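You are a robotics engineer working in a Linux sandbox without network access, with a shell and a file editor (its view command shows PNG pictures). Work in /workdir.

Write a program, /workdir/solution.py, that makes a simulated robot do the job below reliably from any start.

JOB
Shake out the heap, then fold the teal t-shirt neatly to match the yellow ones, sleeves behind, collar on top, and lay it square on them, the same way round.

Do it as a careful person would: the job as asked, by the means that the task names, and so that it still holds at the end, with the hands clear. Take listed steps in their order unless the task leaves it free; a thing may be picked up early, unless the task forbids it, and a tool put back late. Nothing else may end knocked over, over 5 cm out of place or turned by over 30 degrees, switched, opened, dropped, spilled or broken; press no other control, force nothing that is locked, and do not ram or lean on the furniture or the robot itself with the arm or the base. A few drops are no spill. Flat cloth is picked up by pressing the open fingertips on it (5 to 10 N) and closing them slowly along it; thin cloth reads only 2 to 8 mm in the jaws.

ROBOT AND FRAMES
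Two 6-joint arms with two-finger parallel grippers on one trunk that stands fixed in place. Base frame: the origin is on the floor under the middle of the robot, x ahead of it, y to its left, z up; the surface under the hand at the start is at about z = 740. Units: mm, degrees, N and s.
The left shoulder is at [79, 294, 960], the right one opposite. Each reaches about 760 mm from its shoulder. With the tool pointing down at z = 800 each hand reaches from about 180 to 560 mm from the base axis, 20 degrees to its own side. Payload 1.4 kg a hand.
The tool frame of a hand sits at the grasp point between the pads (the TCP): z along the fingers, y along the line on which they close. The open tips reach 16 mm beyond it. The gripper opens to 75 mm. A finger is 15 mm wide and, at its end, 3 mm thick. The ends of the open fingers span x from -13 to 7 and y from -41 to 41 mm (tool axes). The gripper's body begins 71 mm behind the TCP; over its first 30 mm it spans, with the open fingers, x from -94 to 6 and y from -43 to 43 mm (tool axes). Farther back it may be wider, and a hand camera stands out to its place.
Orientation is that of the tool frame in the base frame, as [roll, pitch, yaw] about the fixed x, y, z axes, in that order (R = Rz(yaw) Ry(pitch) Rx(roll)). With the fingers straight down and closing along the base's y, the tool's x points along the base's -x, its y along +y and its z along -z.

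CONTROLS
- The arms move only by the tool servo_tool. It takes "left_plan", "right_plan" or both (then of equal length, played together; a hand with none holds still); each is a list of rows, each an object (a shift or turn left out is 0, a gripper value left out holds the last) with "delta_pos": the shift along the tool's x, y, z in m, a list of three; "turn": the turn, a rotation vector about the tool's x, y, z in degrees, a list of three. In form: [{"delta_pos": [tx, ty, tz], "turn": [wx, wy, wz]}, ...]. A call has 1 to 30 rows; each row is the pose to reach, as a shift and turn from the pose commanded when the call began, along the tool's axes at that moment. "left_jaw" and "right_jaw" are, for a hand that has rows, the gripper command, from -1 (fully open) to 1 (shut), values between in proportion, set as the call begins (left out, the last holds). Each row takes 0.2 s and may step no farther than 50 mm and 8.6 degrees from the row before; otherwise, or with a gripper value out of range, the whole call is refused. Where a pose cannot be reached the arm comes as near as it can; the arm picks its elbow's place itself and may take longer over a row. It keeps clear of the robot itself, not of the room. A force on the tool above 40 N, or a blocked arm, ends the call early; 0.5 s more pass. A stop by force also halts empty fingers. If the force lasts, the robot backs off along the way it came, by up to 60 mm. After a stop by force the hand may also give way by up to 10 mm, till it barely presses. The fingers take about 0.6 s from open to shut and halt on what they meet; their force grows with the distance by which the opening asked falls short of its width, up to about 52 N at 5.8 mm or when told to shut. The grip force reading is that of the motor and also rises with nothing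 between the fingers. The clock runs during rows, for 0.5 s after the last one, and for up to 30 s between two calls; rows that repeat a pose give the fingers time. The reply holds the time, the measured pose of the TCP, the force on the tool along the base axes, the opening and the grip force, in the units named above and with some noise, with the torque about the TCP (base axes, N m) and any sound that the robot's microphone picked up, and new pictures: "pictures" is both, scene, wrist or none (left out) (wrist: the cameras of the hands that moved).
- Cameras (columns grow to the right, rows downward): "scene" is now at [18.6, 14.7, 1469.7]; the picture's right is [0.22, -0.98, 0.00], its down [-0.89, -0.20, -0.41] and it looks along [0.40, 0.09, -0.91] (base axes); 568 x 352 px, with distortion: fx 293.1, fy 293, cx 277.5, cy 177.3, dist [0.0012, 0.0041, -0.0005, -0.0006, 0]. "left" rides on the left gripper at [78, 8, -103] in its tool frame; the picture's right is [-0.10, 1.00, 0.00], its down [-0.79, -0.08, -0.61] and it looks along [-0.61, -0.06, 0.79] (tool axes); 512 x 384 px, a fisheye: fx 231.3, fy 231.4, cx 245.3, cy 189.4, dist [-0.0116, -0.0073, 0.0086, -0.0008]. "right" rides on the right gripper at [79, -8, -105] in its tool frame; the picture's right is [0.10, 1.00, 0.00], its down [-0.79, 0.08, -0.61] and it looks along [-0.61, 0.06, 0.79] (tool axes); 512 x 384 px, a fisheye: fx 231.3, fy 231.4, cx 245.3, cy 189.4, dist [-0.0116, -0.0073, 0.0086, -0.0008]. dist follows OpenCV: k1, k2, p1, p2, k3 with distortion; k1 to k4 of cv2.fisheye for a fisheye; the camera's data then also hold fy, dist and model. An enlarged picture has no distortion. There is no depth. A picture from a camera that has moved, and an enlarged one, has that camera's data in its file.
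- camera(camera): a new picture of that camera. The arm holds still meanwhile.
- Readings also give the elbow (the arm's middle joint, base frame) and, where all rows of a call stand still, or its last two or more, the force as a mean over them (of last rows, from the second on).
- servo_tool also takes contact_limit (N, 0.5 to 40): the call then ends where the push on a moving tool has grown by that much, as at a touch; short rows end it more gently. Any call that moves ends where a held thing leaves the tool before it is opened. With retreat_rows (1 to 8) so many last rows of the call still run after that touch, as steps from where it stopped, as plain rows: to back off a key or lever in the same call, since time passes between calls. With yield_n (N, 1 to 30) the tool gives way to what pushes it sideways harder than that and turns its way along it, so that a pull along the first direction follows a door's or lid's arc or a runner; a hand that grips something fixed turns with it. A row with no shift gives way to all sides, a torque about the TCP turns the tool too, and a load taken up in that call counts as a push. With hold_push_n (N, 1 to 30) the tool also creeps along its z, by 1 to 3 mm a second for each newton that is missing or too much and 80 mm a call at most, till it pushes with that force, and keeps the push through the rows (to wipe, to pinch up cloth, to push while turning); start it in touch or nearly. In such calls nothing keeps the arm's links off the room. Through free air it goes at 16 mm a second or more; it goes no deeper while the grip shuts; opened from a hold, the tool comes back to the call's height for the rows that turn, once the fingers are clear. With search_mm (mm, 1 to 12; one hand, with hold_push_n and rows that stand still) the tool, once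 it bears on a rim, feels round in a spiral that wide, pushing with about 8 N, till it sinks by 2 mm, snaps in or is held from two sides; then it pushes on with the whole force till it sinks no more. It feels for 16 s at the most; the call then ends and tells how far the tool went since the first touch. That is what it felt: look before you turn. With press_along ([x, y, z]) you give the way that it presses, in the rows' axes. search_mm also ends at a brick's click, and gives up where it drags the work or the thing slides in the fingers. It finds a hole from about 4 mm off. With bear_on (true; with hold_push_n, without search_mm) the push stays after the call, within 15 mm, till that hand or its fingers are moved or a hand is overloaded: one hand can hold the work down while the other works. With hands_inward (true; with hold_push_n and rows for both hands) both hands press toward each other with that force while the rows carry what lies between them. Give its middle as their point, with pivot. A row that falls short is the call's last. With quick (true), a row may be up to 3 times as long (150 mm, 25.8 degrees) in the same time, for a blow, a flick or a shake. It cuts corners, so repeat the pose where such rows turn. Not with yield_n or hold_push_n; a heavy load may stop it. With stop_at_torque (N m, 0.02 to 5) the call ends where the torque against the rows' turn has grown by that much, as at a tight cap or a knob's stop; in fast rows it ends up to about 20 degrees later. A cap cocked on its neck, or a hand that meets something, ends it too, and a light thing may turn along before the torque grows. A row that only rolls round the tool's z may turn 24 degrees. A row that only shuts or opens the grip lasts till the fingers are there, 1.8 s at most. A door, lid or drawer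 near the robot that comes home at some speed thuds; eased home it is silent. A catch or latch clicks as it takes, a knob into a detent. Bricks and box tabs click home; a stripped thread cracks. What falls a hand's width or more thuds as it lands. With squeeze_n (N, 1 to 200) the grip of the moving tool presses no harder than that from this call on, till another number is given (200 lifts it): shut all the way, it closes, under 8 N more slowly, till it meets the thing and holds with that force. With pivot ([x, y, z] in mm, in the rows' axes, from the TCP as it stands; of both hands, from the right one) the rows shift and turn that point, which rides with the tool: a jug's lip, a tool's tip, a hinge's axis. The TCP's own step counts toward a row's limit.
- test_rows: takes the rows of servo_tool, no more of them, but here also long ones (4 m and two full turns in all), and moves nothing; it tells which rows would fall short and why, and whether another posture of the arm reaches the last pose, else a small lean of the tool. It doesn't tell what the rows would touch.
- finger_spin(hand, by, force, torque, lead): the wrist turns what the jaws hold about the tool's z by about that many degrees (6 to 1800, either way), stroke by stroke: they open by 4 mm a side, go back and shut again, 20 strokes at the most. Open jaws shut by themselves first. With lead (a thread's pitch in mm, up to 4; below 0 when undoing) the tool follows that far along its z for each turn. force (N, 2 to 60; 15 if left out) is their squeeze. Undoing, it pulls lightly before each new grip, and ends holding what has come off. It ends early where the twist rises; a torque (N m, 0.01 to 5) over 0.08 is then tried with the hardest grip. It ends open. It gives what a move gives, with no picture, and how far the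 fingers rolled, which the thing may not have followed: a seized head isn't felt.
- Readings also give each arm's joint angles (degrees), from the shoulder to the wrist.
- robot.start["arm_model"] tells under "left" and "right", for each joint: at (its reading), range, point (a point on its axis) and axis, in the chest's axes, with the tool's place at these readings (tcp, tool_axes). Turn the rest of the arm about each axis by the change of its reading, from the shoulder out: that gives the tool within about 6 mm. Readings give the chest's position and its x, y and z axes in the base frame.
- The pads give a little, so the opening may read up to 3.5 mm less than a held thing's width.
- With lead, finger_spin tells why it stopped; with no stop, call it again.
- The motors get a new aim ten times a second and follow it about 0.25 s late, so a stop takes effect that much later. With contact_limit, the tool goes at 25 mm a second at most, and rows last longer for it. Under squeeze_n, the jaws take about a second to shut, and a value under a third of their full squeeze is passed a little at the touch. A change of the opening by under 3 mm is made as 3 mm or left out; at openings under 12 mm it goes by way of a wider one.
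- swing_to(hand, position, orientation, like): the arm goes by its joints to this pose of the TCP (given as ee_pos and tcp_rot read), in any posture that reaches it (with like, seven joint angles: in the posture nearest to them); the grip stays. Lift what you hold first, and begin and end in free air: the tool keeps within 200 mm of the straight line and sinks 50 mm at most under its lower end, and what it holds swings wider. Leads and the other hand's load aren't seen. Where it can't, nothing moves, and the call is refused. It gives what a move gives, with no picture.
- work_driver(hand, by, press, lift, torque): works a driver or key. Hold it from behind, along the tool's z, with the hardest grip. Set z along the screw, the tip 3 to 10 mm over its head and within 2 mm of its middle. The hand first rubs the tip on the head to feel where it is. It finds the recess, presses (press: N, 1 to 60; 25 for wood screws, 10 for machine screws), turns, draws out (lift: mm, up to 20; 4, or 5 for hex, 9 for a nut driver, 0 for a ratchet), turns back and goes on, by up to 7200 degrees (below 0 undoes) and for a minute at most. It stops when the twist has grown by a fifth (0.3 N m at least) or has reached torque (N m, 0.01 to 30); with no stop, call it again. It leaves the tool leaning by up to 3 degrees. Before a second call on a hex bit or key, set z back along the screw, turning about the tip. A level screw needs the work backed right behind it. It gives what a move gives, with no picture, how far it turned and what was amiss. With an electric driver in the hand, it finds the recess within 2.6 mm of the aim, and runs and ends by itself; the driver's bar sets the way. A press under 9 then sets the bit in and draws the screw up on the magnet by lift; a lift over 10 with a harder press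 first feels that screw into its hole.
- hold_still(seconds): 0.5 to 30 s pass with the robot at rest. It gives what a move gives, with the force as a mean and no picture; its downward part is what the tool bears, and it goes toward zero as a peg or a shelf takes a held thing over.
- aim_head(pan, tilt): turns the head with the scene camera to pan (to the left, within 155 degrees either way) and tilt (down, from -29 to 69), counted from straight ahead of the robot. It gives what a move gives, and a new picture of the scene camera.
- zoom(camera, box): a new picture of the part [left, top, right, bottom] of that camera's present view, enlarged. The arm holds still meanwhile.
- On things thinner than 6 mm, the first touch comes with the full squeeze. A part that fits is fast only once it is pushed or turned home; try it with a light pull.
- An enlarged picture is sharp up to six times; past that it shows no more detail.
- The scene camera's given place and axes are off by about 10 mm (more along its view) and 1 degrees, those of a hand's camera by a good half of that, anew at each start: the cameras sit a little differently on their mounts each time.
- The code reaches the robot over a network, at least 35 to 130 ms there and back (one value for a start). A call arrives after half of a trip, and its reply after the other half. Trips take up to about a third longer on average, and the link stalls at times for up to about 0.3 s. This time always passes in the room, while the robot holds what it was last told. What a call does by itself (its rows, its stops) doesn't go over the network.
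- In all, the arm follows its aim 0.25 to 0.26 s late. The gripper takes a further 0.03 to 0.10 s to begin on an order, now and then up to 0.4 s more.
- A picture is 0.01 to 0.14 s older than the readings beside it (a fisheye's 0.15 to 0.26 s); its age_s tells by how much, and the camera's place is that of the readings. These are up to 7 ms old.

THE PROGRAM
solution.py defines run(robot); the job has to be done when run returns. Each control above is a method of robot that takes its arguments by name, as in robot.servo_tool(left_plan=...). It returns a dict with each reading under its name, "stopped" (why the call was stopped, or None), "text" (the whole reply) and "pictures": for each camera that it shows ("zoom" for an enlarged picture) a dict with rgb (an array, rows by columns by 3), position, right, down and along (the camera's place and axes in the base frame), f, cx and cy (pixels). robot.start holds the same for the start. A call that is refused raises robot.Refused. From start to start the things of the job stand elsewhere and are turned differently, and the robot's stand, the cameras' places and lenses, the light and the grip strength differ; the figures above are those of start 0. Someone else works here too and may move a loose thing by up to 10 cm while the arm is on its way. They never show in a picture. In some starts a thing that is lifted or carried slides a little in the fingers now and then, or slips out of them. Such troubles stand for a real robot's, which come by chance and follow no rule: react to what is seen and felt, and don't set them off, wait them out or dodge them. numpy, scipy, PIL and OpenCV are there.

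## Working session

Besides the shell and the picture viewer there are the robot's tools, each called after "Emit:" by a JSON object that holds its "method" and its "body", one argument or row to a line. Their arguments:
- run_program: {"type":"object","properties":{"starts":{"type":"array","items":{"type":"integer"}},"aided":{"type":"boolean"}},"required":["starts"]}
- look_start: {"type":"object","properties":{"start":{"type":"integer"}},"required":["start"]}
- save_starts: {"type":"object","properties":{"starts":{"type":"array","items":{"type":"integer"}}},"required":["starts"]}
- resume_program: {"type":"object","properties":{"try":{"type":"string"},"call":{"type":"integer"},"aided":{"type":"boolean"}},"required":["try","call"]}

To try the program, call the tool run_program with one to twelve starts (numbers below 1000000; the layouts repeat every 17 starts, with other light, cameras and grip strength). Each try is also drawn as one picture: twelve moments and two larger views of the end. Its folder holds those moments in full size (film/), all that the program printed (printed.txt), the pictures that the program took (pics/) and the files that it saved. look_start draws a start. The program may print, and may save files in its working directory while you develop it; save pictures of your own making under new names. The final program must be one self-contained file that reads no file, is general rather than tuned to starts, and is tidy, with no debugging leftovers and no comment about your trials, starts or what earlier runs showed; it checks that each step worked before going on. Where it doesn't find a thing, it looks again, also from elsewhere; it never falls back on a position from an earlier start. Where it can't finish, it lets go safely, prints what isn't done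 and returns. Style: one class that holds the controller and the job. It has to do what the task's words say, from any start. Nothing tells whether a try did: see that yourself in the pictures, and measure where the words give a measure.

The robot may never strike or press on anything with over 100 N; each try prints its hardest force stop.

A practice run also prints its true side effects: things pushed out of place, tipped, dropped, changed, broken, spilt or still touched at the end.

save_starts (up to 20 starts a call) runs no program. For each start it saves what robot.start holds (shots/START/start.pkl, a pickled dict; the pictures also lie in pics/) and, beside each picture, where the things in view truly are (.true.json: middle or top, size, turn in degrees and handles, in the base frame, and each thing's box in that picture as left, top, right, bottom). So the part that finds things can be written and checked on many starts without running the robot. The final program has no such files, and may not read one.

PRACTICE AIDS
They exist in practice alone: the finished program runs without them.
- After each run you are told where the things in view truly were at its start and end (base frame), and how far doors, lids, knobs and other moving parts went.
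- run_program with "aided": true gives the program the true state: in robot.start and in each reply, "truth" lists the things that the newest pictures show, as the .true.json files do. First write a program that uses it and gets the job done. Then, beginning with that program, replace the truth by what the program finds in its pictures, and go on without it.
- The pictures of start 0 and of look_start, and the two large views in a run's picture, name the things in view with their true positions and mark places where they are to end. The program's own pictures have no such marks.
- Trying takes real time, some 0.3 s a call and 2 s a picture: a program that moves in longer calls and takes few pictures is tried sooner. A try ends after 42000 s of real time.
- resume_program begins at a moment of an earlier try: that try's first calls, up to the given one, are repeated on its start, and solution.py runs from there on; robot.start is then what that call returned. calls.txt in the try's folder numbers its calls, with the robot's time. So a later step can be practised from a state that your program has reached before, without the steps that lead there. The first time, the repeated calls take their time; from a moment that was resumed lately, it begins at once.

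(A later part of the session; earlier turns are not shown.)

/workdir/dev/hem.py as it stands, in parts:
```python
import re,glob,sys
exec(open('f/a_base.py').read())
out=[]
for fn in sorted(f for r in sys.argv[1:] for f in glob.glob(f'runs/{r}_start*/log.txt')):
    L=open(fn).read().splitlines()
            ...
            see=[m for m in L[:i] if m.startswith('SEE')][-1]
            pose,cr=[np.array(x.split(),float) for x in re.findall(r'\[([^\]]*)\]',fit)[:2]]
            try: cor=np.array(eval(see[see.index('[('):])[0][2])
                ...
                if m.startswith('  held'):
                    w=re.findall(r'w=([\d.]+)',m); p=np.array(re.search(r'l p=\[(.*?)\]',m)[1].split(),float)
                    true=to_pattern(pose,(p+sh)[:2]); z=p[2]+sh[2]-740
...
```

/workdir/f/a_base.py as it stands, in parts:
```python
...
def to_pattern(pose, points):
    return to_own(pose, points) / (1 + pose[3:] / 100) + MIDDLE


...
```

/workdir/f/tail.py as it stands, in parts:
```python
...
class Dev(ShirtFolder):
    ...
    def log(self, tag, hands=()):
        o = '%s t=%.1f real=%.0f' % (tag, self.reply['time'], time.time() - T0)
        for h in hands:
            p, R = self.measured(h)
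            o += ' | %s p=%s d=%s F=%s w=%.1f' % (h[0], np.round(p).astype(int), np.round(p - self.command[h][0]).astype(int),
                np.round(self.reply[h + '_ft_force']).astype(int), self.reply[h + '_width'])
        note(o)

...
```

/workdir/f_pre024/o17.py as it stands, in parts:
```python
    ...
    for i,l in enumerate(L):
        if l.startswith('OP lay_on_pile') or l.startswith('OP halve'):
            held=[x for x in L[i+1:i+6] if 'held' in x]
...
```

```bash
cd /workdir; cat > dev/hem2.py <<'EOF'
import re,glob,sys
exec(open('f/a_base.py').read())
out=[]
for fn in sorted(f for r in sys.argv[1:] for f in glob.glob(f'runs/{r}_start*/log.txt')):
    L=open(fn).read().splitlines()
    n=0
    for i,l in enumerate(L):
        if l.startswith('OP '): n+=1
        if l.startswith('OP halve'):
            fit0=[m for m in L[:i] if m.startswith('  FIT')][-1]
            p0=np.array(re.findall(r'\[([^\]]*)\]',fit0)[0].split(),float)
            rest=L[i+1:]; k=[j for j,m in enumerate(rest) if m.startswith('SEE')]
            if not k or k[0]+1>=len(rest) or not rest[k[0]+1].startswith('  FIT'): continue
            see,fit=rest[k[0]],rest[k[0]+1]
            held=[m for m in rest[:k[0]] if m.startswith('  held') or m.startswith('  carried')]
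            pose,cr=[np.array(x.split(),float) for x in re.findall(r'\[([^\]]*)\]',fit)[:2]]
            try: t=eval(see[see.index('[('):])[0]
            except ValueError: continue
            h=to_pattern(pose,np.array(t[2])[:2])
            if len(cr)==2: out.append((round(h[0,0]-2*cr[1]),round(h[1,0]-2*cr[0]),fn[5:-8],'lay',int(fn[14:-8])%17,'op',n,'see',see.split()[1],p0[:3].round(),'v',h[:,1].round(),'cr',cr.round(),'top',t[1]-740,re.findall(r'w=([\d.]+)',held[0]),re.findall(r'w=([\d.]+)',held[-1])))
for o in sorted(out): print(*o)
EOF
python3 dev/hem2.py 026 028 029 031 032
```

```text
-102 -72 028_start3106 lay 12 op 1 see 3 [449. 137.  14.] v [ 130. -123.] cr [201. 208.] top 35.0 ['2.6', '1.9'] ['1.5', '1.9']
-100 -56 029_start2117 lay 9 op 9 see 18 [413. -65.  -2.] v [ 155. -112.] cr [208. 200.] top 35.0 ['2.9', '2.9'] ['2.7', '2.9']
-91 -43 026_start2078 lay 4 op 15 see 22 [399.  53.  -0.] v [ 127. -120.] cr [214. 216.] top 28.0 ['2.7', '4.6'] ['2.4', '4.1']
-87 -77 032_start2239 lay 12 op 1 see 3 [449. 137.  14.] v [ 161. -138.] cr [217. 215.] top 26.0 ['2.8', '3.3'] ['1.9', '3.0']
-76 -82 029_start2175 lay 16 op 5 see 7 [386. -43.   1.] v [ 167. -117.] cr [212. 209.] top 33.0 ['2.8', '3.8'] ['2.4', '3.4']
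-75 -28 029_start2115 lay 7 op 8 see 15 [467. 163.  -7.] v [ 153. -129.] cr [210. 197.] top 31.0 ['2.8', '3.0'] ['2.3', '3.0']
-70 -21 029_start2158 lay 16 op 6 see 8 [475. -23. -12.] v [ 173. -116.] cr [203. 200.] top 60.0 ['3.4', '3.1'] ['3.4', '2.8']
-65 -43 029_start2114 lay 6 op 6 see 10 [383. -35.  -1.] v [ 177. -139.] cr [203. 202.] top 25.0 ['2.7', '3.4'] ['2.7', '3.0']
-55 -23 028_start3225 lay 12 op 1 see 3 [448. 136.  14.] v [ 163. -144.] cr [216. 218.] top 36.0 ['2.8', '3.7'] ['2.5', '3.1']
-54 -13 031_start2222 lay 12 op 1 see 3 [450. 138.  14.] v [ 163. -150.] cr [208. 210.] top 25.0 ['3.2', '3.5'] ['3.2', '3.2']
-44 -53 029_start2158 lay 16 op 14 see 19 [395. -33.   3.] v [ 164. -127.] cr [204. 201.] top 26.0 ['3.1', '1.9'] ['3.1', '1.9']
-43 -10 028_start3208 lay 12 op 1 see 3 [448. 137.  14.] v [ 149. -171.] cr [199. 215.] top 39.0 ['2.3', '3.3'] ['2.3', '3.0']
-41 -12 026_start2077 lay 3 op 10 see 19 [470.  94. -10.] v [ 167. -129.] cr [220. 210.] top 26.0 ['4.0', '3.4'] ['3.7', '2.0']
-39 -64 029_start2114 lay 6 op 15 see 22 [481.  22.  -0.] v [ 184. -130.] cr [214. 209.] top 32.0 ['2.3', '3.0'] ['1.9', '3.0']
-39 -13 032_start2233 lay 6 op 1 see 3 [451. -34.  -9.] v [ 176. -146.] cr [214. 209.] top 25.0 ['2.7', '2.7'] ['2.4', '2.4']
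-38 -49 026_start2103 lay 12 op 1 see 3 [448. 137.  14.] v [ 169. -140.] cr [221. 228.] top 34.0 ['3.6', '2.4'] ['3.4', '2.2']
-38 -8 029_start2118 lay 10 op 8 see 16 [401.  -5.   1.] v [ 159. -132.] cr [209. 207.] top 33.0 ['2.3', '2.6'] ['1.7', '2.3']
-38 -7 026_start2086 lay 12 op 1 see 3 [448. 137.  14.] v [ 187. -133.] cr [211. 210.] top 35.0 ['2.7', '2.3'] ['2.3', '2.3']
-37 -36 026_start2124 lay 16 op 7 see 9 [475. -33. -14.] v [ 151. -134.] cr [221. 217.] top 31.0 ['3.8', '3.5'] ['3.5', '3.0']
-36 -6 029_start2109 lay 1 op 1 see 3 [396. 131.   6.] v [ 164. -165.] cr [206. 216.] top 23.0 ['3.3', '4.0'] ['3.3', '3.5']
-35 -25 028_start3259 lay 12 op 1 see 3 [449. 137.  14.] v [ 172. -158.] cr [211. 215.] top 28.0 ['3.4', '3.1'] ['3.1', '2.4']
-33 -20 032_start2236 lay 9 op 1 see 3 [434. -37.  -7.] v [ 147. -156.] cr [214. 220.] top 25.0 ['2.9', '2.5'] ['2.5', '2.3']
-33 -14 028_start3174 lay 12 op 1 see 3 [450. 137.  14.] v [ 172. -142.] cr [207. 217.] top 33.0 ['2.0', '3.1'] ['2.0', '2.4']
-32 -31 031_start2217 lay 7 op 1 see 3 [461. 155.   2.] v [ 171. -134.] cr [199. 213.] top 35.0 ['3.2', '2.4'] ['3.0', '2.4']
-32 -6 032_start2223 lay 13 op 1 see 3 [414. 106.   8.] v [ 174. -159.] cr [207. 212.] top 30.0 ['2.7', '4.5'] ['2.5', '4.1']
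-30 -10 032_start2240 lay 13 op 1 see 3 [416. 106.   8.] v [ 179. -142.] cr [220. 216.] top 25.0 ['2.7', '3.8'] ['2.7', '3.5']
-29 -10 028_start3089 lay 12 op 1 see 3 [447. 137.  14.] v [ 153. -174.] cr [202. 215.] top 22.0 ['3.1', '3.1'] ['2.0', '2.7']
-28 -33 032_start2230 lay 3 op 1 see 3 [411.   6. -12.] v [ 171. -144.] cr [223. 216.] top 30.0 ['3.1', '4.1'] ['3.1', '3.6']
-28 -27 026_start2078 lay 4 op 1 see 3 [452.  52.   2.] v [ 173. -139.] cr [228. 216.] top 31.0 ['3.0', '4.3'] ['3.0', '4.1']
-27 -37 029_start2175 lay 16 op 14 see 19 [407. -38.   4.] v [ 159. -154.] cr [203. 208.] top 33.0 ['2.4', '3.4'] ['2.4', '3.0']
-27 -31 032_start2227 lay 0 op 1 see 3 [443.  76.   3.] v [ 172. -145.] cr [213. 216.] top 30.0 ['4.0', '3.0'] ['4.0', '3.0']
-27 -26 026_start2087 lay 13 op 1 see 3 [415. 106.   8.] v [ 160. -130.] cr [219. 222.] top 28.0 ['3.1', '3.8'] ['3.1', '3.5']
-27 -21 028_start3191 lay 12 op 1 see 3 [448. 137.  14.] v [ 181. -150.] cr [215. 212.] top 37.0 ['2.7', '2.3'] ['2.5', '2.0']
-26 -26 031_start2223 lay 13 op 1 see 3 [415. 106.   8.] v [ 177. -149.] cr [218. 212.] top 28.0 ['2.3', '4.3'] ['2.3', '4.0']
-26 -3 028_start3157 lay 12 op 1 see 3 [448. 137.  14.] v [ 178. -144.] cr [206. 204.] top 34.0 ['2.7', '3.6'] ['2.6', '3.2']
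-25 -30 026_start2077 lay 3 op 1 see 3 [410.   6. -12.] v [ 176. -141.] cr [223. 218.] top 27.0 ['3.9', '4.1'] ['3.9', '3.5']
-25 -18 029_start2123 lay 15 op 1 see 3 [448.  24.  -7.] v [ 180. -144.] cr [213. 210.] top 28.0 ['4.3', '2.5'] ['4.0', '2.2']
-24 -2 026_start2081 lay 7 op 1 see 3 [461. 155.   1.] v [ 178. -151.] cr [211. 215.] top 23.0 ['3.4', '3.4'] ['3.1', '2.9']
-23 -59 032_start2221 lay 11 op 1 see 3 [399.  17.   5.] v [ 187. -116.] cr [229. 219.] top 27.0 ['2.3', '4.0'] ['2.1', '3.8']
-23 -30 026_start2084 lay 10 op 1 see 3 [420.  -7. -13.] v [ 156. -156.] cr [219. 218.] top 33.0 ['2.8', '3.4'] ['2.7', '2.9']
-23 -29 028_start3140 lay 12 op 1 see 3 [447. 137.  14.] v [ 174. -157.] cr [212. 214.] top 23.0 ['3.6', '2.5'] ['3.4', '2.1']
-23 -19 031_start2211 lay 1 op 1 see 3 [395. 131.   6.] v [ 175. -131.] cr [210. 214.] top 23.0 ['3.4', '3.8'] ['3.4', '3.4']
-22 -28 032_start2235 lay 8 op 1 see 3 [450.  24.   4.] v [ 173. -143.] cr [217. 212.] top 28.0 ['3.0', '3.3'] ['2.7', '3.3']
-22 -14 028_start3072 lay 12 op 1 see 3 [448. 137.  14.] v [ 168. -148.] cr [204. 212.] top 24.0 ['3.4', '4.3'] ['2.9', '3.8']
-21 -32 032_start2231 lay 4 op 1 see 3 [451.  53.   2.] v [ 186. -145.] cr [219. 208.] top 25.0 ['3.1', '4.2'] ['2.9', '3.9']
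-20 -73 031_start2213 lay 3 op 1 see 3 [410.   6. -12.] v [ 172. -145.] cr [223. 217.] top 27.0 ['4.2', '2.4'] ['4.2', '2.1']
-20 -50 026_start2090 lay 16 op 6 see 8 [472. -33.  -8.] v [ 158. -129.] cr [216. 212.] top 28.0 ['4.2', '4.5'] ['4.2', '4.2']
-20 -47 029_start2108 lay 0 op 1 see 3 [446.  76.   3.] v [ 184. -150.] cr [217. 213.] top 31.0 ['3.1', '3.1'] ['2.9', '2.9']
-20 -16 026_start2074 lay 0 op 1 see 3 [444.  75.   3.] v [ 148. -166.] cr [212. 223.] top 32.0 ['2.2', '2.9'] ['2.2', '2.9']
-18 -71 031_start2215 lay 5 op 1 see 3 [411.  80.  -8.] v [ 175. -138.] cr [220. 217.] top 29.0 ['2.7', '2.9'] ['2.7', '2.6']
-18 -67 031_start2225 lay 15 op 1 see 3 [448.  25.  -7.] v [ 178. -113.] cr [233. 224.] top 26.0 ['3.3', '2.6'] ['2.6', '2.3']
-18 -53 032_start2229 lay 2 op 1 see 3 [431. -41. -14.] v [ 178. -153.] cr [224. 220.] top 31.0 ['2.9', '4.1'] ['2.7', '4.0']
-17 -39 031_start2210 lay 0 op 1 see 3 [443.  76.   3.] v [ 160. -138.] cr [214. 214.] top 26.0 ['4.1', '3.5'] ['4.1', '3.2']
-17 -31 029_start2118 lay 10 op 1 see 3 [419.  -7. -13.] v [ 184. -146.] cr [215. 205.] top 27.0 ['2.9', '2.9'] ['2.9', '2.3']
-17 0 029_start2115 lay 7 op 1 see 3 [462. 156.   2.] v [ 160. -157.] cr [205. 216.] top 33.0 ['3.2', '3.2'] ['3.0', '3.0']
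-16 -46 031_start2220 lay 10 op 1 see 3 [420.  -7. -13.] v [ 166. -156.] cr [217. 217.] top 29.0 ['2.7', '2.7'] ['2.7', '2.1']
-16 -25 028_start3242 lay 12 op 1 see 3 [447. 137.  14.] v [ 180. -133.] cr [213. 209.] top 23.0 ['3.0', '4.3'] ['2.5', '3.8']
-16 -25 031_start2219 lay 9 op 1 see 3 [433. -38.  -7.] v [ 166. -155.] cr [207. 210.] top 30.0 ['3.2', '2.4'] ['2.7', '2.4']
-14 -54 029_start2113 lay 5 op 1 see 3 [411.  80.  -8.] v [ 159. -126.] cr [216. 214.] top 29.0 ['2.9', '2.6'] ['2.6', '2.1']
-14 -50 031_start2224 lay 14 op 1 see 3 [456.  26.   2.] v [ 156. -152.] cr [213. 213.] top 26.0 ['4.1', '3.1'] ['3.8', '2.6']
-14 -26 028_start3123 lay 12 op 1 see 3 [447. 137.  14.] v [ 167. -160.] cr [205. 213.] top 40.0 ['4.2', '3.4'] ['3.8', '2.7']
-14 -25 026_start2107 lay 16 op 6 see 8 [469. -28.  -7.] v [ 159. -151.] cr [217. 210.] top 27.0 ['4.1', '3.3'] ['3.7', '3.3']
-13 -27 029_start2121 lay 13 op 1 see 3 [415. 106.   7.] v [ 173. -158.] cr [214. 215.] top 39.0 ['3.6', '3.1'] ['3.2', '3.1']
-11 -21 031_start2221 lay 11 op 1 see 3 [399.  17.   5.] v [ 165. -147.] cr [220. 212.] top 30.0 ['3.6', '3.1'] ['3.4', '2.9']
-10 -12 029_start2117 lay 9 op 1 see 3 [435. -38.  -8.] v [ 166. -161.] cr [206. 208.] top 32.0 ['4.1', '3.8'] ['3.6', '3.4']
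-10 -8 026_start2091 lay 0 op 1 see 3 [443.  75.   3.] v [ 162. -153.] cr [214. 213.] top 26.0 ['3.1', '4.1'] ['1.7', '3.7']
-7 -42 032_start2242 lay 15 op 1 see 3 [449.  24.  -7.] v [ 174. -112.] cr [220. 205.] top 29.0 ['4.0', '2.2'] ['4.0', '2.0']
```

```bash
cd /workdir/f; ls; cat mk.sh; wc -l a_base.py b_motion.py c_see.py d_cloth.py e_pile.py g_job.py
```

```text
a_base.py
b_motion.py
c_see.py
d_cloth.py
e_pile.py
ed.py
edges.py
g_job.py
jo.py
judge.py
mk.sh
mkids.py
none.py
o1.py
o10.py
o11.py
o12.py
o13.py
o14.py
o15.py
o16.py
o17.py
o18.py
o19.py
o2.py
o20.py
o21.py
o22.py
o23.py
o24.py
o25.py
o26.py
o27.py
o28.py
o29.py
o3.py
o4.py
o5.py
o6.py
o7.py
o8.py
o9.py
off.py
p1.py
p10.py
p11.py
p12.py
p13.py
p14.py
p15.py
p16.py
p17.py
p2.py
p3.py
p4.py
p5.py
p6.py
p7.py
p8.py
p9.py
tail.py
x19.py
x20.py
x21.py
x22.py
x23.py
x25.py
x26.py
x27.py
x29.py
x30.py
x31.py
x33.py
#!/bin/bash
# ./mk.sh            -> final program;   ./mk.sh exp.py -> with the development tail
cd /workdir/f
cat a_base.py b_motion.py c_see.py d_cloth.py e_pile.py g_job.py > ../solution.py
if [ -n "$1" ]; then cat tail.py ../dev/x_ids.py "$@" >> ../solution.py; fi
python3 -m py_compile ../solution.py; wc -l ../solution.py
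  303 a_base.py
  239 b_motion.py
  265 c_see.py
  325 d_cloth.py
  171 e_pile.py
  163 g_job.py
 1466 total
```

```bash
cd /workdir/f; cat a_base.py b_motion.py
```

```text
"""Shake out the teal t-shirt, fold it like the yellow ones and lay it on them.

Every fold is made by pinching the cloth at the crease, letting it hang and laying it down again.
The shirt is first halved across the waist. The yellow pile is then slid to where both hands reach it,
the shirt is laid on it with both sides tucked under, and the pile is pushed back to its place.
Lengths are in mm and angles in degrees.
"""
import re
from contextlib import suppress

import cv2
import numpy as np
from scipy import ndimage
from scipy.optimize import least_squares
from scipy.spatial.transform import Rotation

HANDS = ("left", "right")
SIDE = {"left": 1, "right": -1}
OTHER = {"left": "right", "right": "left"}
TABLE = 740.0
UP = np.array([0.0, 0.0, 1.0])
AHEAD = np.array([400.0, 80.0])

# The robot's own build: fingertip in the tool frame, base plate, arm links, balls that cover a hand.
TIP = np.array([-3.0, 0.0, 16.0])
SHOULDER = {hand: np.array([60.0, 300.0 * SIDE[hand], 960.0]) for hand in HANDS}
PLATE_BACK, PLATE_FRONT, PLATE_HALF, PLATE_TOP = -78.6, 163.6, 434.1, 856.5
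UPPER_ARM, FOREARM, ELBOW_SET, WRIST_LINK = 264.0, 245.0, 60.0, 74.0
JOINT_GIVE = np.degrees(1 / np.array([80e3, 80e3, 80e3, 40e3, 30e3, 30e3]))  # per N mm
JOINT_PLAY = np.array([0.7, 0.7, 0.7, 2.0, 2.0, 2.0])  # how far the joints may lie from their readings
JOINT_LAGS = np.array([[-0.3, -1.9, -1.4, -1.1, -0.75, -0.8], [0.2, 1.2, 0.9, 1.0, 0.75, 0.8]])  # by friction, each way
HAND_BALLS = np.array(
    [[-44, 0, -115, 32], [78, 0, -103, 22], [44, 0, -116, 12], [0, -22, 0, 6], [0, 22, 0, 6],
     [-28, -25, -40, 12], [-28, 25, -40, 12]]
    + [[x, y, -88, 18] for x in (-76, -44, -12) for y in (-28, 28)], float)
RADII, FIRST_WRIST_BALL = np.r_[[42] * 3, [33] * 9, [36] * 2, HAND_BALLS[:, 3]], 12
YAWS, TILTS, ROLLS = np.arange(-180, 180, 10.0), np.arange(-40, 66, 5.0), np.arange(-60, 61, 10.0)

# The t-shirt's pattern: u runs from the hem to the collar, v across it.
HALF_PATTERN = np.array([[0, 166.5], [262.6, 166.6], [247.8, 203.9], [336.7, 259.9], [348.1, 250.5],
                         [400.2, 159.1], [437.5, 66.2], [449, 54.3], [437.9, 36.8], [432.6, 0]])
PATTERN = np.vstack([HALF_PATTERN, HALF_PATTERN[-2::-1] * [1, -1]])
PRINT = np.array([[279.6, 17.2], [300.7, -23.7], [245.0, 54.3], [243.0, -53.7]])  # the moon and the stars
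MOON_AREA = 2200.0
MIDDLE, AREA = np.array([215.0, 0.0]), cv2.contourArea(PATTERN.astype(np.float32))
HEM_GRIP, WAIST_GRIP, SHOULDER_GRIP = np.array([[20.0, 147.0], [221.0, 150.0], [390.0, 135.0]])

# The outline of a folded t-shirt on the pile about its middle, and half its length and width.
HALF_PILE = np.array([[-114, 70], [-100, 83], [0, 89], [75, 91], [86, 80], [89, 62], [98, 50], [90, 25], [88, 0.0]])
PILE = np.vstack([HALF_PILE, HALF_PILE[-2::-1] * [1, -1]])
PILE_HALF = np.array([114.5, 94.5])
CLOTH, PILE_HEIGHT, STACK_HEIGHT = 2.0, 42.0, 52.0  # heights of the open shirt, the pile, and the shirt's rim on it

# The outline (across, down) of the shirt when it hangs from one point.
CONE = np.array([[0, 0], [60, 150], [90, 300], [100, 450], [0, 555], [-100, 450], [-90, 300], [-60, 150]], float)
# The way of the grips over the pile: to its left, over its top, and how much of the twist and the lead is left.
TO_AND_FRO = [(118, 326, 1), (96, 276, 1), (-24, 215, 1), (-145, 173, 1), (-98, 151, 0.9), (-39, 121, 0.6),
              (11, 83, 0.3), (49, 39, 0.1), (71, 10, 0)]
TWIST, LAST_TWIST, LEAD, STRETCH = 17, 3, -17, 14
SIDE_CREASE, FAR_GRIP, SHOULDER_LINE = 96, 400, 427  # v of the side creases, u of the far grip and the far edge
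PATS = np.array([[-93.0, -38.0], [-93.0, 38.0]])  # where on the pile the laid shirt is pressed down
MOST_SLANT, MOST_BEND = 7, 0.33  # of a push: against the side that it bears on, and its turn per mm
THIN = 1.4  # jaws that read less than this are empty
MOST_LIFTS, LIFTS_TO_REFOLD, MOST_GOES = 32, 8, 10

# The grid on which the table is seen from above.
CELL = 1.5
MAP = np.stack(np.meshgrid(np.arange(100, 820, CELL), np.arange(-480, 800, CELL), indexing="ij"), -1)


def unit(angle):
    return np.stack([np.cos(np.radians(angle)), np.sin(np.radians(angle))], -1)


def heading(vector):
    return np.degrees(np.arctan2(vector[..., 1], vector[..., 0]))


def length_of(vector):
    return np.linalg.norm(vector, axis=-1)


def wrap(angle, period=360.0):
    return (angle + period / 2) % period - period / 2


def axes_of(angle):
    return np.stack([unit(angle), unit(angle + 90)], 1)


def at(xy, height):
    """The points that lie so high over the table."""
    xy = np.asarray(xy, float)
    return np.concatenate([xy, np.full((*xy.shape[:-1], 1), TABLE + height)], -1)


def to_base(pose, points):
    """Pattern coordinates to the base frame. A pose is the middle's x and y, the heading and two stretches (%)."""
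    return (np.asarray(points, float) - MIDDLE) * (1 + pose[3:] / 100) @ axes_of(pose[2]).T + pose[:2]


def to_pattern(pose, points):
    return to_own(pose, points) / (1 + pose[3:] / 100) + MIDDLE


def to_own(pose, points):
    return (np.asarray(points, float) - pose[:2]) @ axes_of(pose[2])


def amiss(pile, goal):
    """How far a pile's place and heading are from a goal, in one figure."""
    return np.hypot(length_of(pile[..., :2] - goal[:2]), 1.6 * wrap(pile[..., 2] - goal[2]))


def cramped(pile):
    """How far the robot's base plate reaches into the room that a t-shirt on the pile needs."""
    edge = PLATE_FRONT + 1j * (PLATE_HALF - np.arange(0, 200, 40))
    own = (edge - (pile[..., :2] @ [1, 1j])[..., None]) * np.exp(-1j * np.radians(pile[..., 2:]))
    return np.minimum(PILE_HALF[0] + 14 - np.abs(own.real), PILE_HALF[1] + 25 - np.abs(own.imag)).max(-1).clip(0)


def pushed(pile, push):
    """Where a push takes the pile. A push is its direction in the pile's axes, its slant, length and turn."""
    side, slant, length, turn = np.moveaxis(push, -1, 0)
    shift = unit(pile[..., 2] + side + slant + turn / 2) * length[..., None]
    return pile + np.stack(np.broadcast_arrays(shift[..., 0], shift[..., 1], turn), -1)


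def outside(polygon, points):
    """How far points lie outside a clockwise polygon; below zero inside."""
    edges = np.roll(polygon, -1, 0) - polygon
    offsets = points[:, None] - polygon
    share = np.clip((offsets * edges).sum(-1) / (edges * edges).sum(-1), 0, 1)
    distance = length_of(offsets - share[..., None] * edges).min(1)
    above = offsets[..., 1] > 0
    cross = edges[:, 0] * offsets[..., 1] - edges[:, 1] * offsets[..., 0]
    crossings = (above != np.roll(above, -1, 1)) & ((cross > 0) == above)
    return np.where(crossings.sum(1) % 2, -distance, distance)


def along_outline(polygon, spacing):
    ends = zip(polygon, np.roll(polygon, -1, 0))
    return np.vstack([np.linspace(a, b, max(round(length_of(b - a) / spacing), 1), endpoint=False) for a, b in ends])


def drape_from(grips):
    """The pattern's outline (across toward the first grip, down) as it hangs from two of its points."""
    own = (along_outline(PATTERN, 60) - grips.mean(0)) @ axes_of(heading(grips[0] - grips[1]))
    return own * [1, np.sign(own[:, 1].mean())]


def orient(yaw=0.0, tilt=0.0, roll=0.0):
    """Fingers down, their tips leaning by tilt toward yaw. Without roll they close level."""
    angles = np.stack(np.broadcast_arrays(yaw, -np.asarray(tilt, float), roll), -1)
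    return Rotation.from_euler("ZYX", angles, degrees=True).as_matrix() @ np.diag([-1.0, 1.0, -1.0])


def posture(hand, tip, rot):
    """For many hand orientations: the room left to the joints' ends, balls that cover the arm, the joints' axes."""
    tcp, x, z, base = tip - rot @ TIP, rot[..., 0], rot[..., 2], SHOULDER[hand]
    wrist = tcp - 44.0 * x - 166.3 * z
    out = (wrist - base) * [1, 1, 0] / length_of((wrist - base)[:, :2])[:, None]

    def link(angle):
        return out * np.sin(angle)[:, None] + UP * np.cos(angle)[:, None]

    pitch = np.arctan2((z * out).sum(1), z[:, 2]) % (2 * np.pi)
    fourth = wrist - WRIST_LINK * link(pitch)
    shoulder = base + 20.0 * out
    ahead, height = ((fourth - shoulder) * out).sum(1), fourth[:, 2] - base[2]
    span, fore = np.hypot(ahead, height), np.hypot(FOREARM, ELBOW_SET)
    bend = np.arccos(np.clip((span**2 - UPPER_ARM**2 - fore**2) / (2 * UPPER_ARM * fore), -1, 1))
    q2 = np.arctan2(ahead, height) - np.arctan2(fore * np.sin(bend), UPPER_ARM + fore * np.cos(bend))
    q3 = bend + np.arctan2(ELBOW_SET, FOREARM)
    level, under = np.cross(UP, out), link(pitch + np.pi / 2)
    q5 = np.arcsin(np.clip((z * level).sum(1), -1, 1))
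    q6 = np.arctan2((np.cross(under, x) * z).sum(1), (under * x).sum(1))
    joints = np.degrees([q2, q3, pitch - q2 - q3, q5, q6])
    room = np.min([(UPPER_ARM + fore - 7 - span) / 2, 100 - np.abs(joints[0] - 15), 172 - joints[1],
                   87 - np.abs(joints[2]), 82 - np.abs(joints[3]), 110 - np.abs(joints[4])], axis=0)
    elbow = shoulder + UPPER_ARM * link(q2)
    balls = [shoulder + (elbow - shoulder) * s for s in (0.6, 0.8, 1.0)]
    bracket = elbow + ELBOW_SET * link(q2 + q3 - np.pi / 2)
    balls += [bracket + (fourth - bracket) * s for s in (0.05, 0.25, 0.45)]
    balls += [elbow + (fourth - elbow) * s for s in np.linspace(0.16, 1, 6)]
    balls += [wrist, wrist - 60.0 * under]
    on_hand = tcp[:, None] + np.einsum("nij,kj->nki", rot, HAND_BALLS[:, :3])
    axes = [(base, UP), (shoulder, level), (elbow, level), (fourth, level), (wrist, under), (wrist, z)]
    return room, np.concatenate([np.stack(balls, 1), on_hand], 1), axes


def jacobian(hand, tip, rot):
    """How the fingertips shift and turn for one degree of each joint."""
    axes = posture(hand, tip, rot[None])[2]
    return np.stack([np.append(np.radians(np.cross(axis, tip - point)), axis) for point, axis in axes], 1)


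def error_model(hand, tip, rot):
    """How the joints' offsets show in the fingertips' true pose; in their height the wrist's counts twice."""
    model = jacobian(hand, tip, rot)
    model[2, 3] *= 2
    return model


def with_joints_turned(hand, pose, angles):
    motion = jacobian(hand, *pose) @ angles
    return pose[0] + motion[:3], Rotation.from_rotvec(motion[3:], degrees=True).as_matrix() @ pose[1]


def joint_turns(hand, start, end):
    """The turns of the joints that lead from one pose to another close by."""
    motion = np.r_[end[0] - start[0], Rotation.from_matrix(end[1] @ start[1].T).as_rotvec(degrees=True)]
    return np.linalg.lstsq(jacobian(hand, *start), motion, rcond=None)[0]


def way(tip, yaw, yaw_play=None, tilt=0.0, tilt_play=25.0, roll_play=25.0, period=180.0, roll=0.0):
    """A point of a fingertip's track, with the wished orientation and how far it may stray.

    yaw is the direction of the ridge of cloth between the fingers, either way round.
    """
    def wish(yaws, tilts, rolls):
        lean = roll * np.where(np.abs(yaws) < 90, 1, -1)
        cost = ((tilts - tilt) / tilt_play) ** 2 + ((rolls - lean) / roll_play) ** 2
        return cost if yaw_play is None else cost + (wrap(yaws, period) / yaw_play) ** 2

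    return np.asarray(tip, float), yaw, wish


def part(poses, start, stop):
    return {hand: route[start:stop] for hand, route in poses.items()}


def mounted(picture, mount):
    """The picture with its camera's true place and axes; mount is the camera's error on its mount."""
    axes = np.stack([picture["right"], picture["down"], picture["along"]], 1)
    return picture | {"eye": picture["position"] + axes @ mount[3:],
                      "axes": axes @ Rotation.from_rotvec(mount[:3], degrees=True).as_matrix()}


def project(view, points):
    x, y, z = np.moveaxis((np.asarray(points, float) - view["eye"]) @ view["axes"], -1, 0)
    k = view.get("dist")
    if view.get("model") == "fisheye":
        r = np.hypot(x, y) + 1e-9
        t = np.arctan2(r, z)
        gain = t * np.polyval([k[3], k[2], k[1], k[0], 1], t * t) / r
        x, y = x * gain, y * gain
    else:
        x, y = x / np.maximum(z, 1), y / np.maximum(z, 1)
        if k is not None:
            r = np.minimum(x * x + y * y, 4)
            gain = np.polyval([k[4], k[1], k[0], 1], r)
            x, y = (x * gain + 2 * k[2] * x * y + k[3] * (r + 2 * x * x),
                    y * gain + 2 * k[3] * x * y + k[2] * (r + 2 * y * y))
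    return np.stack([view["f"] * x + view["cx"], view.get("fy", view["f"]) * y + view["cy"]], -1)


def sample(view, points):
    """The colours seen at a grid of points; black outside the picture."""
    pixels = project(view, points).astype(np.float32)
    return cv2.remap(view["rgb"], pixels[..., 0], pixels[..., 1], cv2.INTER_LINEAR)


def fisheye_rays(view, pixels):
    """The directions in which a hand's camera sees these pixels."""
    angles = np.linspace(0, 1.5, 150)
    flat = (pixels - np.array([view["cx"], view["cy"]])) / [view["f"], view["fy"]]
    radius = length_of(flat) + 1e-9
    angle = np.interp(radius, angles * np.polyval([*view["dist"][::-1], 1], angles**2), angles)
    return np.c_[flat * (np.sin(angle) / radius)[:, None], np.cos(angle)] @ view["axes"].T


def teal(rgb):
    colour = cv2.GaussianBlur(rgb.astype(np.float32), (0, 0), 0.7) + 4
    return ((colour[..., 1] + colour[..., 2]) / 2 - colour[..., 0]) / colour.mean(-1) > 0.35


def yellow(rgb):
    red, green, blue = np.moveaxis(cv2.GaussianBlur(rgb.astype(np.float32), (0, 0), 0.7) + 4, -1, 0)
    return (green > 1.7 * blue) & (red > green) & (red < 1.7 * green) & (red > 40)


def largest(mask):
    count, labels, stats, _ = cv2.connectedComponentsWithStats(mask.astype(np.uint8))
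    return labels == 1 + stats[1:, cv2.CC_STAT_AREA].argmax() if count > 1 else np.zeros(mask.shape, bool)


def area_of(cells):
    return cells.sum() * CELL**2


def rim_of(cells, hidden):
    """The points of a patch's outline on the map, but for those where it runs out of sight."""
    contours = cv2.findContours(cells.astype(np.uint8), cv2.RETR_EXTERNAL, cv2.CHAIN_APPROX_NONE)[0]
    rim = max(contours, key=len)[::3, 0, ::-1]
    return MAP[tuple(rim[~ndimage.binary_dilation(hidden, iterations=4)[tuple(rim.T)]].T)]


def read_map(values, points):
    cells = np.moveaxis((np.asarray(points) - MAP[0, 0]) / CELL, -1, 0)
    return ndimage.map_coordinates(values, cells, order=1, mode="nearest")


class ShirtFolder:
    """The controller and the job. A step that goes wrong raises RuntimeError, and the job takes it up anew."""

    def __init__(self, robot):
        self.robot = robot
        self.reply = robot.start
        self.command = {hand: self.measured(hand) for hand in HANDS}
        self.adrift = set()  # hands whose last command was cut short
        self.holding = set()
        self.offsets = {hand: np.zeros(6) for hand in HANDS}  # where the joints are against their readings
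        self.lags = JOINT_LAGS  # of the left arm, as last felt
        self.mounts = {camera: np.zeros(6) for camera in ("scene", *HANDS)}
        self.head = mounted(robot.start["pictures"]["scene"], self.mounts["scene"])
        self.table_axes, self.table_near, self.table_far, self.table_right = np.eye(2), 170.0, 620.0, -100.0
        self.rim_distance = None  # how far each cell of the map lay outside the cloth when it was last seen
        self.bare = self.hidden = None  # the cells that were then seen to be free of it, and those out of sight
        self.stack = None  # the outline of the t-shirt about the pile's middle, once it lies there
        self.pile = self.home = None  # the pile's x, y and heading, now and where it belongs
        self.let_go_at = np.zeros(2)
        self.lifts = 0
        self.faults = ["the t-shirt is not folded"]

    # ------------------------------------------------------------------ motion

    def measured(self, hand):
        rot = Rotation.from_euler("xyz", self.reply[hand + "_tcp_rot"], degrees=True).as_matrix()
        return np.array(self.reply[hand + "_ee_pos"], float) + rot @ TIP, rot

    def error(self, hand, tip, rot):
        """How far the fingertips truly lie from where the arm reads them in this pose."""
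        return error_model(hand, tip, rot)[:3] @ self.offsets[hand]

    def as_read(self, hand, poses):
        return [(tip - self.error(hand, tip, rot), rot) for tip, rot in poses]

    def give(self, hand, force):
        """The shift and turn that must be commanded beyond a touch for the soft arm to press down so hard."""
        model = jacobian(hand, *self.measured(hand))
        motion = model @ (JOINT_GIVE * np.degrees(model[2]) * -force)
        return motion[:3], Rotation.from_rotvec(motion[3:], degrees=True).as_matrix()

    def rows(self, hand, poses):
        tip, rot = self.command[hand]
        return [{"delta_pos": (rot.T @ (p - r @ TIP - tip + rot @ TIP) / 1000).tolist(),
                 "turn": Rotation.from_matrix(rot.T @ r).as_rotvec(degrees=True).tolist()} for p, r in poses]

    def play(self, paths, opening=None, **options):
        """Send one pose a row; fails where an arm was stopped or fell well short."""
        done, count = 0, len(next(iter(paths.values())))
        while done < count:
            call, last = dict(options), min(done + 30, count)
            for hand, poses in paths.items():
                call[hand + "_plan"] = self.rows(hand, poses[done:last])
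                if opening is not None:
                    call[hand + "_jaw"] = 1 - min(opening, 75) / 37.5
            self.reply = self.robot.servo_tool(**call)
            stopped, text = self.reply["stopped"], self.reply["text"]
            if stopped or "out of reach" in text:
                self.adrift.update(paths)
                short = re.findall(r"out of reach.*?row (\d+).*?short by ([\d.]+) mm and ([\d.]+) deg", text)
                if stopped or not short or max(float(value) for found in short for value in found[1:]) > 30:
                    self.command.update({hand: self.measured(hand) for hand in paths})
                    raise RuntimeError(stopped or "a hand could not reach its place")
                last = done + int(short[0][0])
            self.command.update({hand: poses[last - 1] for hand, poses in paths.items()})
            done = last

    def move(self, routes, step=46.0, rest=0, **options):
        """Take the hands together through their poses, in rows of at most step mm."""
        paths, last = {hand: [] for hand in routes}, {hand: self.command[hand] for hand in routes}
        for goals in zip(*routes.values()):
            goals = dict(zip(routes, goals))
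            turns = {hand: Rotation.from_matrix(goals[hand][1] @ last[hand][1].T).as_rotvec() for hand in routes}
            count = 1
            for hand in routes:
                angle = length_of(turns[hand])
                reach = length_of(goals[hand][0] - last[hand][0]) + 16.5 * angle
                count = max(count, int(np.ceil(max(reach / step, np.degrees(angle) / 8.2))))
            for hand in routes:
                tip, rot = last[hand]
                for share in np.arange(1, count + 1) / count:
                    turn = Rotation.from_rotvec(turns[hand] * share).as_matrix()
                    paths[hand].append((tip + (goals[hand][0] - tip) * share, turn @ rot))
            last = goals
        self.play({hand: paths[hand] + [last[hand]] * rest for hand in routes}, **options)

    def glide(self, goal):
        """Take the left fingertips exactly to a pose: each joint's command leads by the lag that friction causes."""
        start = self.measured("left")
        goal = goal[0] - self.error("left", *goal), with_joints_turned("left", goal, -self.offsets["left"])[1]
        forward = (1 + np.tanh(joint_turns("left", start, goal) / 0.3)) / 2
        lead = self.lags[0] * (1 - forward) + self.lags[1] * forward
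        self.move({"left": [with_joints_turned("left", pose, lead) for pose in (start, goal)]}, step=12)
        if "left" in self.adrift:
            raise RuntimeError("the left hand fell short of its place")
        end = self.measured("left")
        felt = np.clip(joint_turns("left", end, self.command["left"]), JOINT_LAGS - 0.8, JOINT_LAGS + 0.8)
        self.lags = np.where(joint_turns("left", start, end) * [[-1], [1]] > 0.5, felt, self.lags)

    def jaws(self, hands, opening, **options):
        self.play({hand: [self.command[hand]] for hand in hands}, opening, **options)

    def holds(self, hand, least=THIN):
        return least < self.reply[hand + "_width"] < 28

    def shadows(self, hand, tip, rot, height):
        """The discs, at a height over the table, that an arm hides from the head: their middles and radii."""
        eye, balls = self.head["eye"], posture(hand, tip, rot[None])[1][0]
        scale = (eye[2] - TABLE - height) / np.maximum(eye[2] - balls[:, 2], 50)
        return eye[:2] + (balls[:, :2] - eye[:2]) * scale[:, None], RADII * scale

    def resting_place(self, hand, watched=None):
        """Where the hand waits: aside, or wherever its arm hides the least of a watched spot from the head."""
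        places = [(310, 490 * SIDE[hand], 970)]
        if watched is None or hand == "right":
            return np.array(places[0], float)
        places += [(250, 570, 980), (350, 200, 990), (330, 80, 990), (280, -20, 960)]

        def hides(place):
            middles, radii = self.shadows(hand, place, orient(heading(place - SHOULDER[hand]), 15), PILE_HEIGHT)
            return np.maximum(170 - length_of(middles - watched) + radii, 0).sum()

        return min(np.array(places, float), key=hides)

    def rest_track(self, hand, tip, yaw, watched=None):
        """From tip out to the hand's resting place."""
        place = self.resting_place(hand, watched)
        middle = np.r_[max((tip[0] + place[0]) / 2, 280), (tip[1] + place[1]) / 2, max(tip[2], 920)]
        return [way(middle, yaw, tilt=15), way(place, yaw, tilt=15)]

    def park(self, watched=None, hands=HANDS):
        """Lift the hands and take them aside; one that fell short of a command swings there by its joints."""
        tracks, goals = {}, dict(self.command)
        for hand in hands:
            tip = self.command[hand][0]
            if length_of(self.resting_place(hand, watched) - tip) > 25:
                lifted = np.r_[max(tip[0], 265), tip[1], max(tip[2], min(tip[2] + 100, 900))]
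                tracks[hand] = [way(lifted, 0), *self.rest_track(hand, tip, 0, watched)]
        if tracks:
            poses = self.plan(tracks)[0]
            goals.update({hand: route[-1] for hand, route in poses.items()})
            with suppress(RuntimeError):
                self.move(poses)
        for hand in sorted(self.adrift.intersection(hands)):
            if self.measured(hand)[0][2] < TABLE + 130:
                raise RuntimeError(f"the {hand} hand did not get clear of the table")
            tip, rot = goals[hand]
            angles = Rotation.from_matrix(rot).as_euler("xyz", degrees=True).tolist()
            self.adrift.discard(hand)
            self.reply = self.robot.swing_to(hand=hand, position=(tip - rot @ TIP).tolist(), orientation=angles)
            self.command[hand] = goals[hand]

    # ------------------------------------------------------------------ planning

    def clearance(self, balls):
        """How far each posture keeps from the table, the wall, the side counter and the robot's base."""
        (x, y, z), radii = np.moveaxis(balls[:, FIRST_WRIST_BALL:], -1, 0), RADII[FIRST_WRIST_BALL:]
        plate = np.hypot(np.maximum(x - PLATE_FRONT, 0), np.maximum(z - PLATE_TOP, 0))
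        column = np.hypot(np.hypot(x - 60, np.abs(y) - 300), np.maximum(z - 980, 0)) - 68
        depth = balls[..., :2] @ self.table_axes[:, 0]
        counter = np.max([depth[:, FIRST_WRIST_BALL:] - self.table_near, 380 - y, z - 925], axis=0)
        floor = np.where(radii > 15, z - TABLE, np.inf)
        near = (np.min([plate, column, counter, floor], axis=0) - radii).min(1)
        return np.minimum(near, (self.table_far + 5 - depth - RADII).min(1))

    def plan(self, tracks, apart=30):
        """Choose the hands' orientations along tracks of way() points; returns the poses and a cost.

        A dynamic programme over a grid of orientations keeps each hand near its wishes, within
        reach and clear of the room; the hands are planned in turn to keep the arms apart.
        """
        grid = np.stack(np.meshgrid(YAWS, TILTS, ROLLS, indexing="ij"), -1)
        shape, grid = grid.shape[:3], grid.reshape(-1, 3)
        rots = orient(*grid.T)
        steps = [(wrap(angles[:, None] - angles) / 14) ** 2 for angles in (YAWS, TILTS, ROLLS)]
        layers = {hand: [] for hand in tracks}
        for hand, track in tracks.items():
            for tip, yaw, wish in track:
                keep = np.nonzero(wish(*grid.T) < 60)[0]
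                rot = Rotation.from_euler("z", yaw, degrees=True).as_matrix() @ rots[keep]
                room, balls, _ = posture(hand, tip, rot)
                cost = wish(*grid[keep].T) + 20 * np.maximum(2 - room, 0) + 0.3 * np.maximum(7 - room, 0)
                if not layers[hand]:
                    turn = np.arccos(np.clip(((rot * self.command[hand][1]).sum((1, 2)) - 1) / 2, -1, 1))
                    cost += (np.degrees(turn) / 20) ** 2
                good = cost < cost.min() + 120
                keep, rot, balls, cost = keep[good], rot[good], balls[good], cost[good]
                cost += 4 * np.maximum(10 - self.clearance(balls), 0)
                layers[hand].append((keep, rot, balls.astype(np.float32), cost))

        def solve(hand, others, weight):
            total, history = np.zeros(shape), []
            for (keep, _, balls, cost), other in zip(layers[hand], others):
                for axis, step in enumerate(steps):
                    total = np.moveaxis((np.moveaxis(total, axis, -1)[..., None] + step).min(-2), -1, axis)
                here = total.ravel()[keep] + cost
                live = np.nonzero(here < here.min() + 150)[0]
                if other is not None:
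                    flat = balls[live].reshape(-1, 3)
                    square = (flat**2).sum(1)[:, None] + (other**2).sum(1) - 2 * flat @ other.T
                    gap = (np.sqrt(np.maximum(square, 0)) - RADII).min(1).reshape(len(live), -1) - RADII
                    here[live] += weight * np.maximum(apart - gap.min(1), 0)
                total = np.full(shape, 1e9)
                total.ravel()[keep[live]] = here[live]
                history.append(total.ravel())
            picks = [history[-1].argmin()]
            for earlier in history[-2::-1]:
                i, j, k = np.unravel_index(picks[0], shape)
                change = steps[0][i][:, None, None] + steps[1][j][:, None] + steps[2][k]
                picks.insert(0, (earlier + change.ravel()).argmin())
            return [np.searchsorted(layer[0], pick) for layer, pick in zip(layers[hand], picks)], history[-1].min()

        count = len(next(iter(tracks.values())))
        bodies = {hand: [None if hand in tracks else posture(hand, tip, rot[None])[1][0]] * count
                  for hand, (tip, rot) in self.command.items()}
        poses, costs = {}, {}
        for weight in (0.1, 0.6, 3.0) if len(tracks) > 1 else (3.0,):
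            for hand in tracks:
                picks, costs[hand] = solve(hand, bodies[OTHER[hand]], weight)
                bodies[hand] = [layer[2][i] for layer, i in zip(layers[hand], picks)]
                poses[hand] = [(point[0], layer[1][i]) for point, layer, i in zip(tracks[hand], layers[hand], picks)]
        return poses, sum(costs.values())

    def approach(self, hand, track):
        """The track with three points before it that lead down to its first."""
        first, yaw, wish = track[0]
        over = np.r_[max(first[0], 215), first[1], first[2] + 100]
        middle = np.maximum((self.command[hand][0] + over) / 2, [260, -np.inf, 900])
        return [way(middle, yaw, tilt=10), way(over, yaw), (first + 40 * UP, yaw, wish), *track]

    def retreat(self, hand, track):
        """The track with three points after it that lead up and aside."""
        last, yaw, _ = track[-1]
        clear = np.r_[max(last[0], 215), last[1], last[2] + 70]
        return [*track, way(clear, yaw), *self.rest_track(hand, clear, yaw)]

    def plan_visit(self, tracks):
        return self.plan({hand: self.retreat(hand, self.approach(hand, track)) for hand, track in tracks.items()})
```

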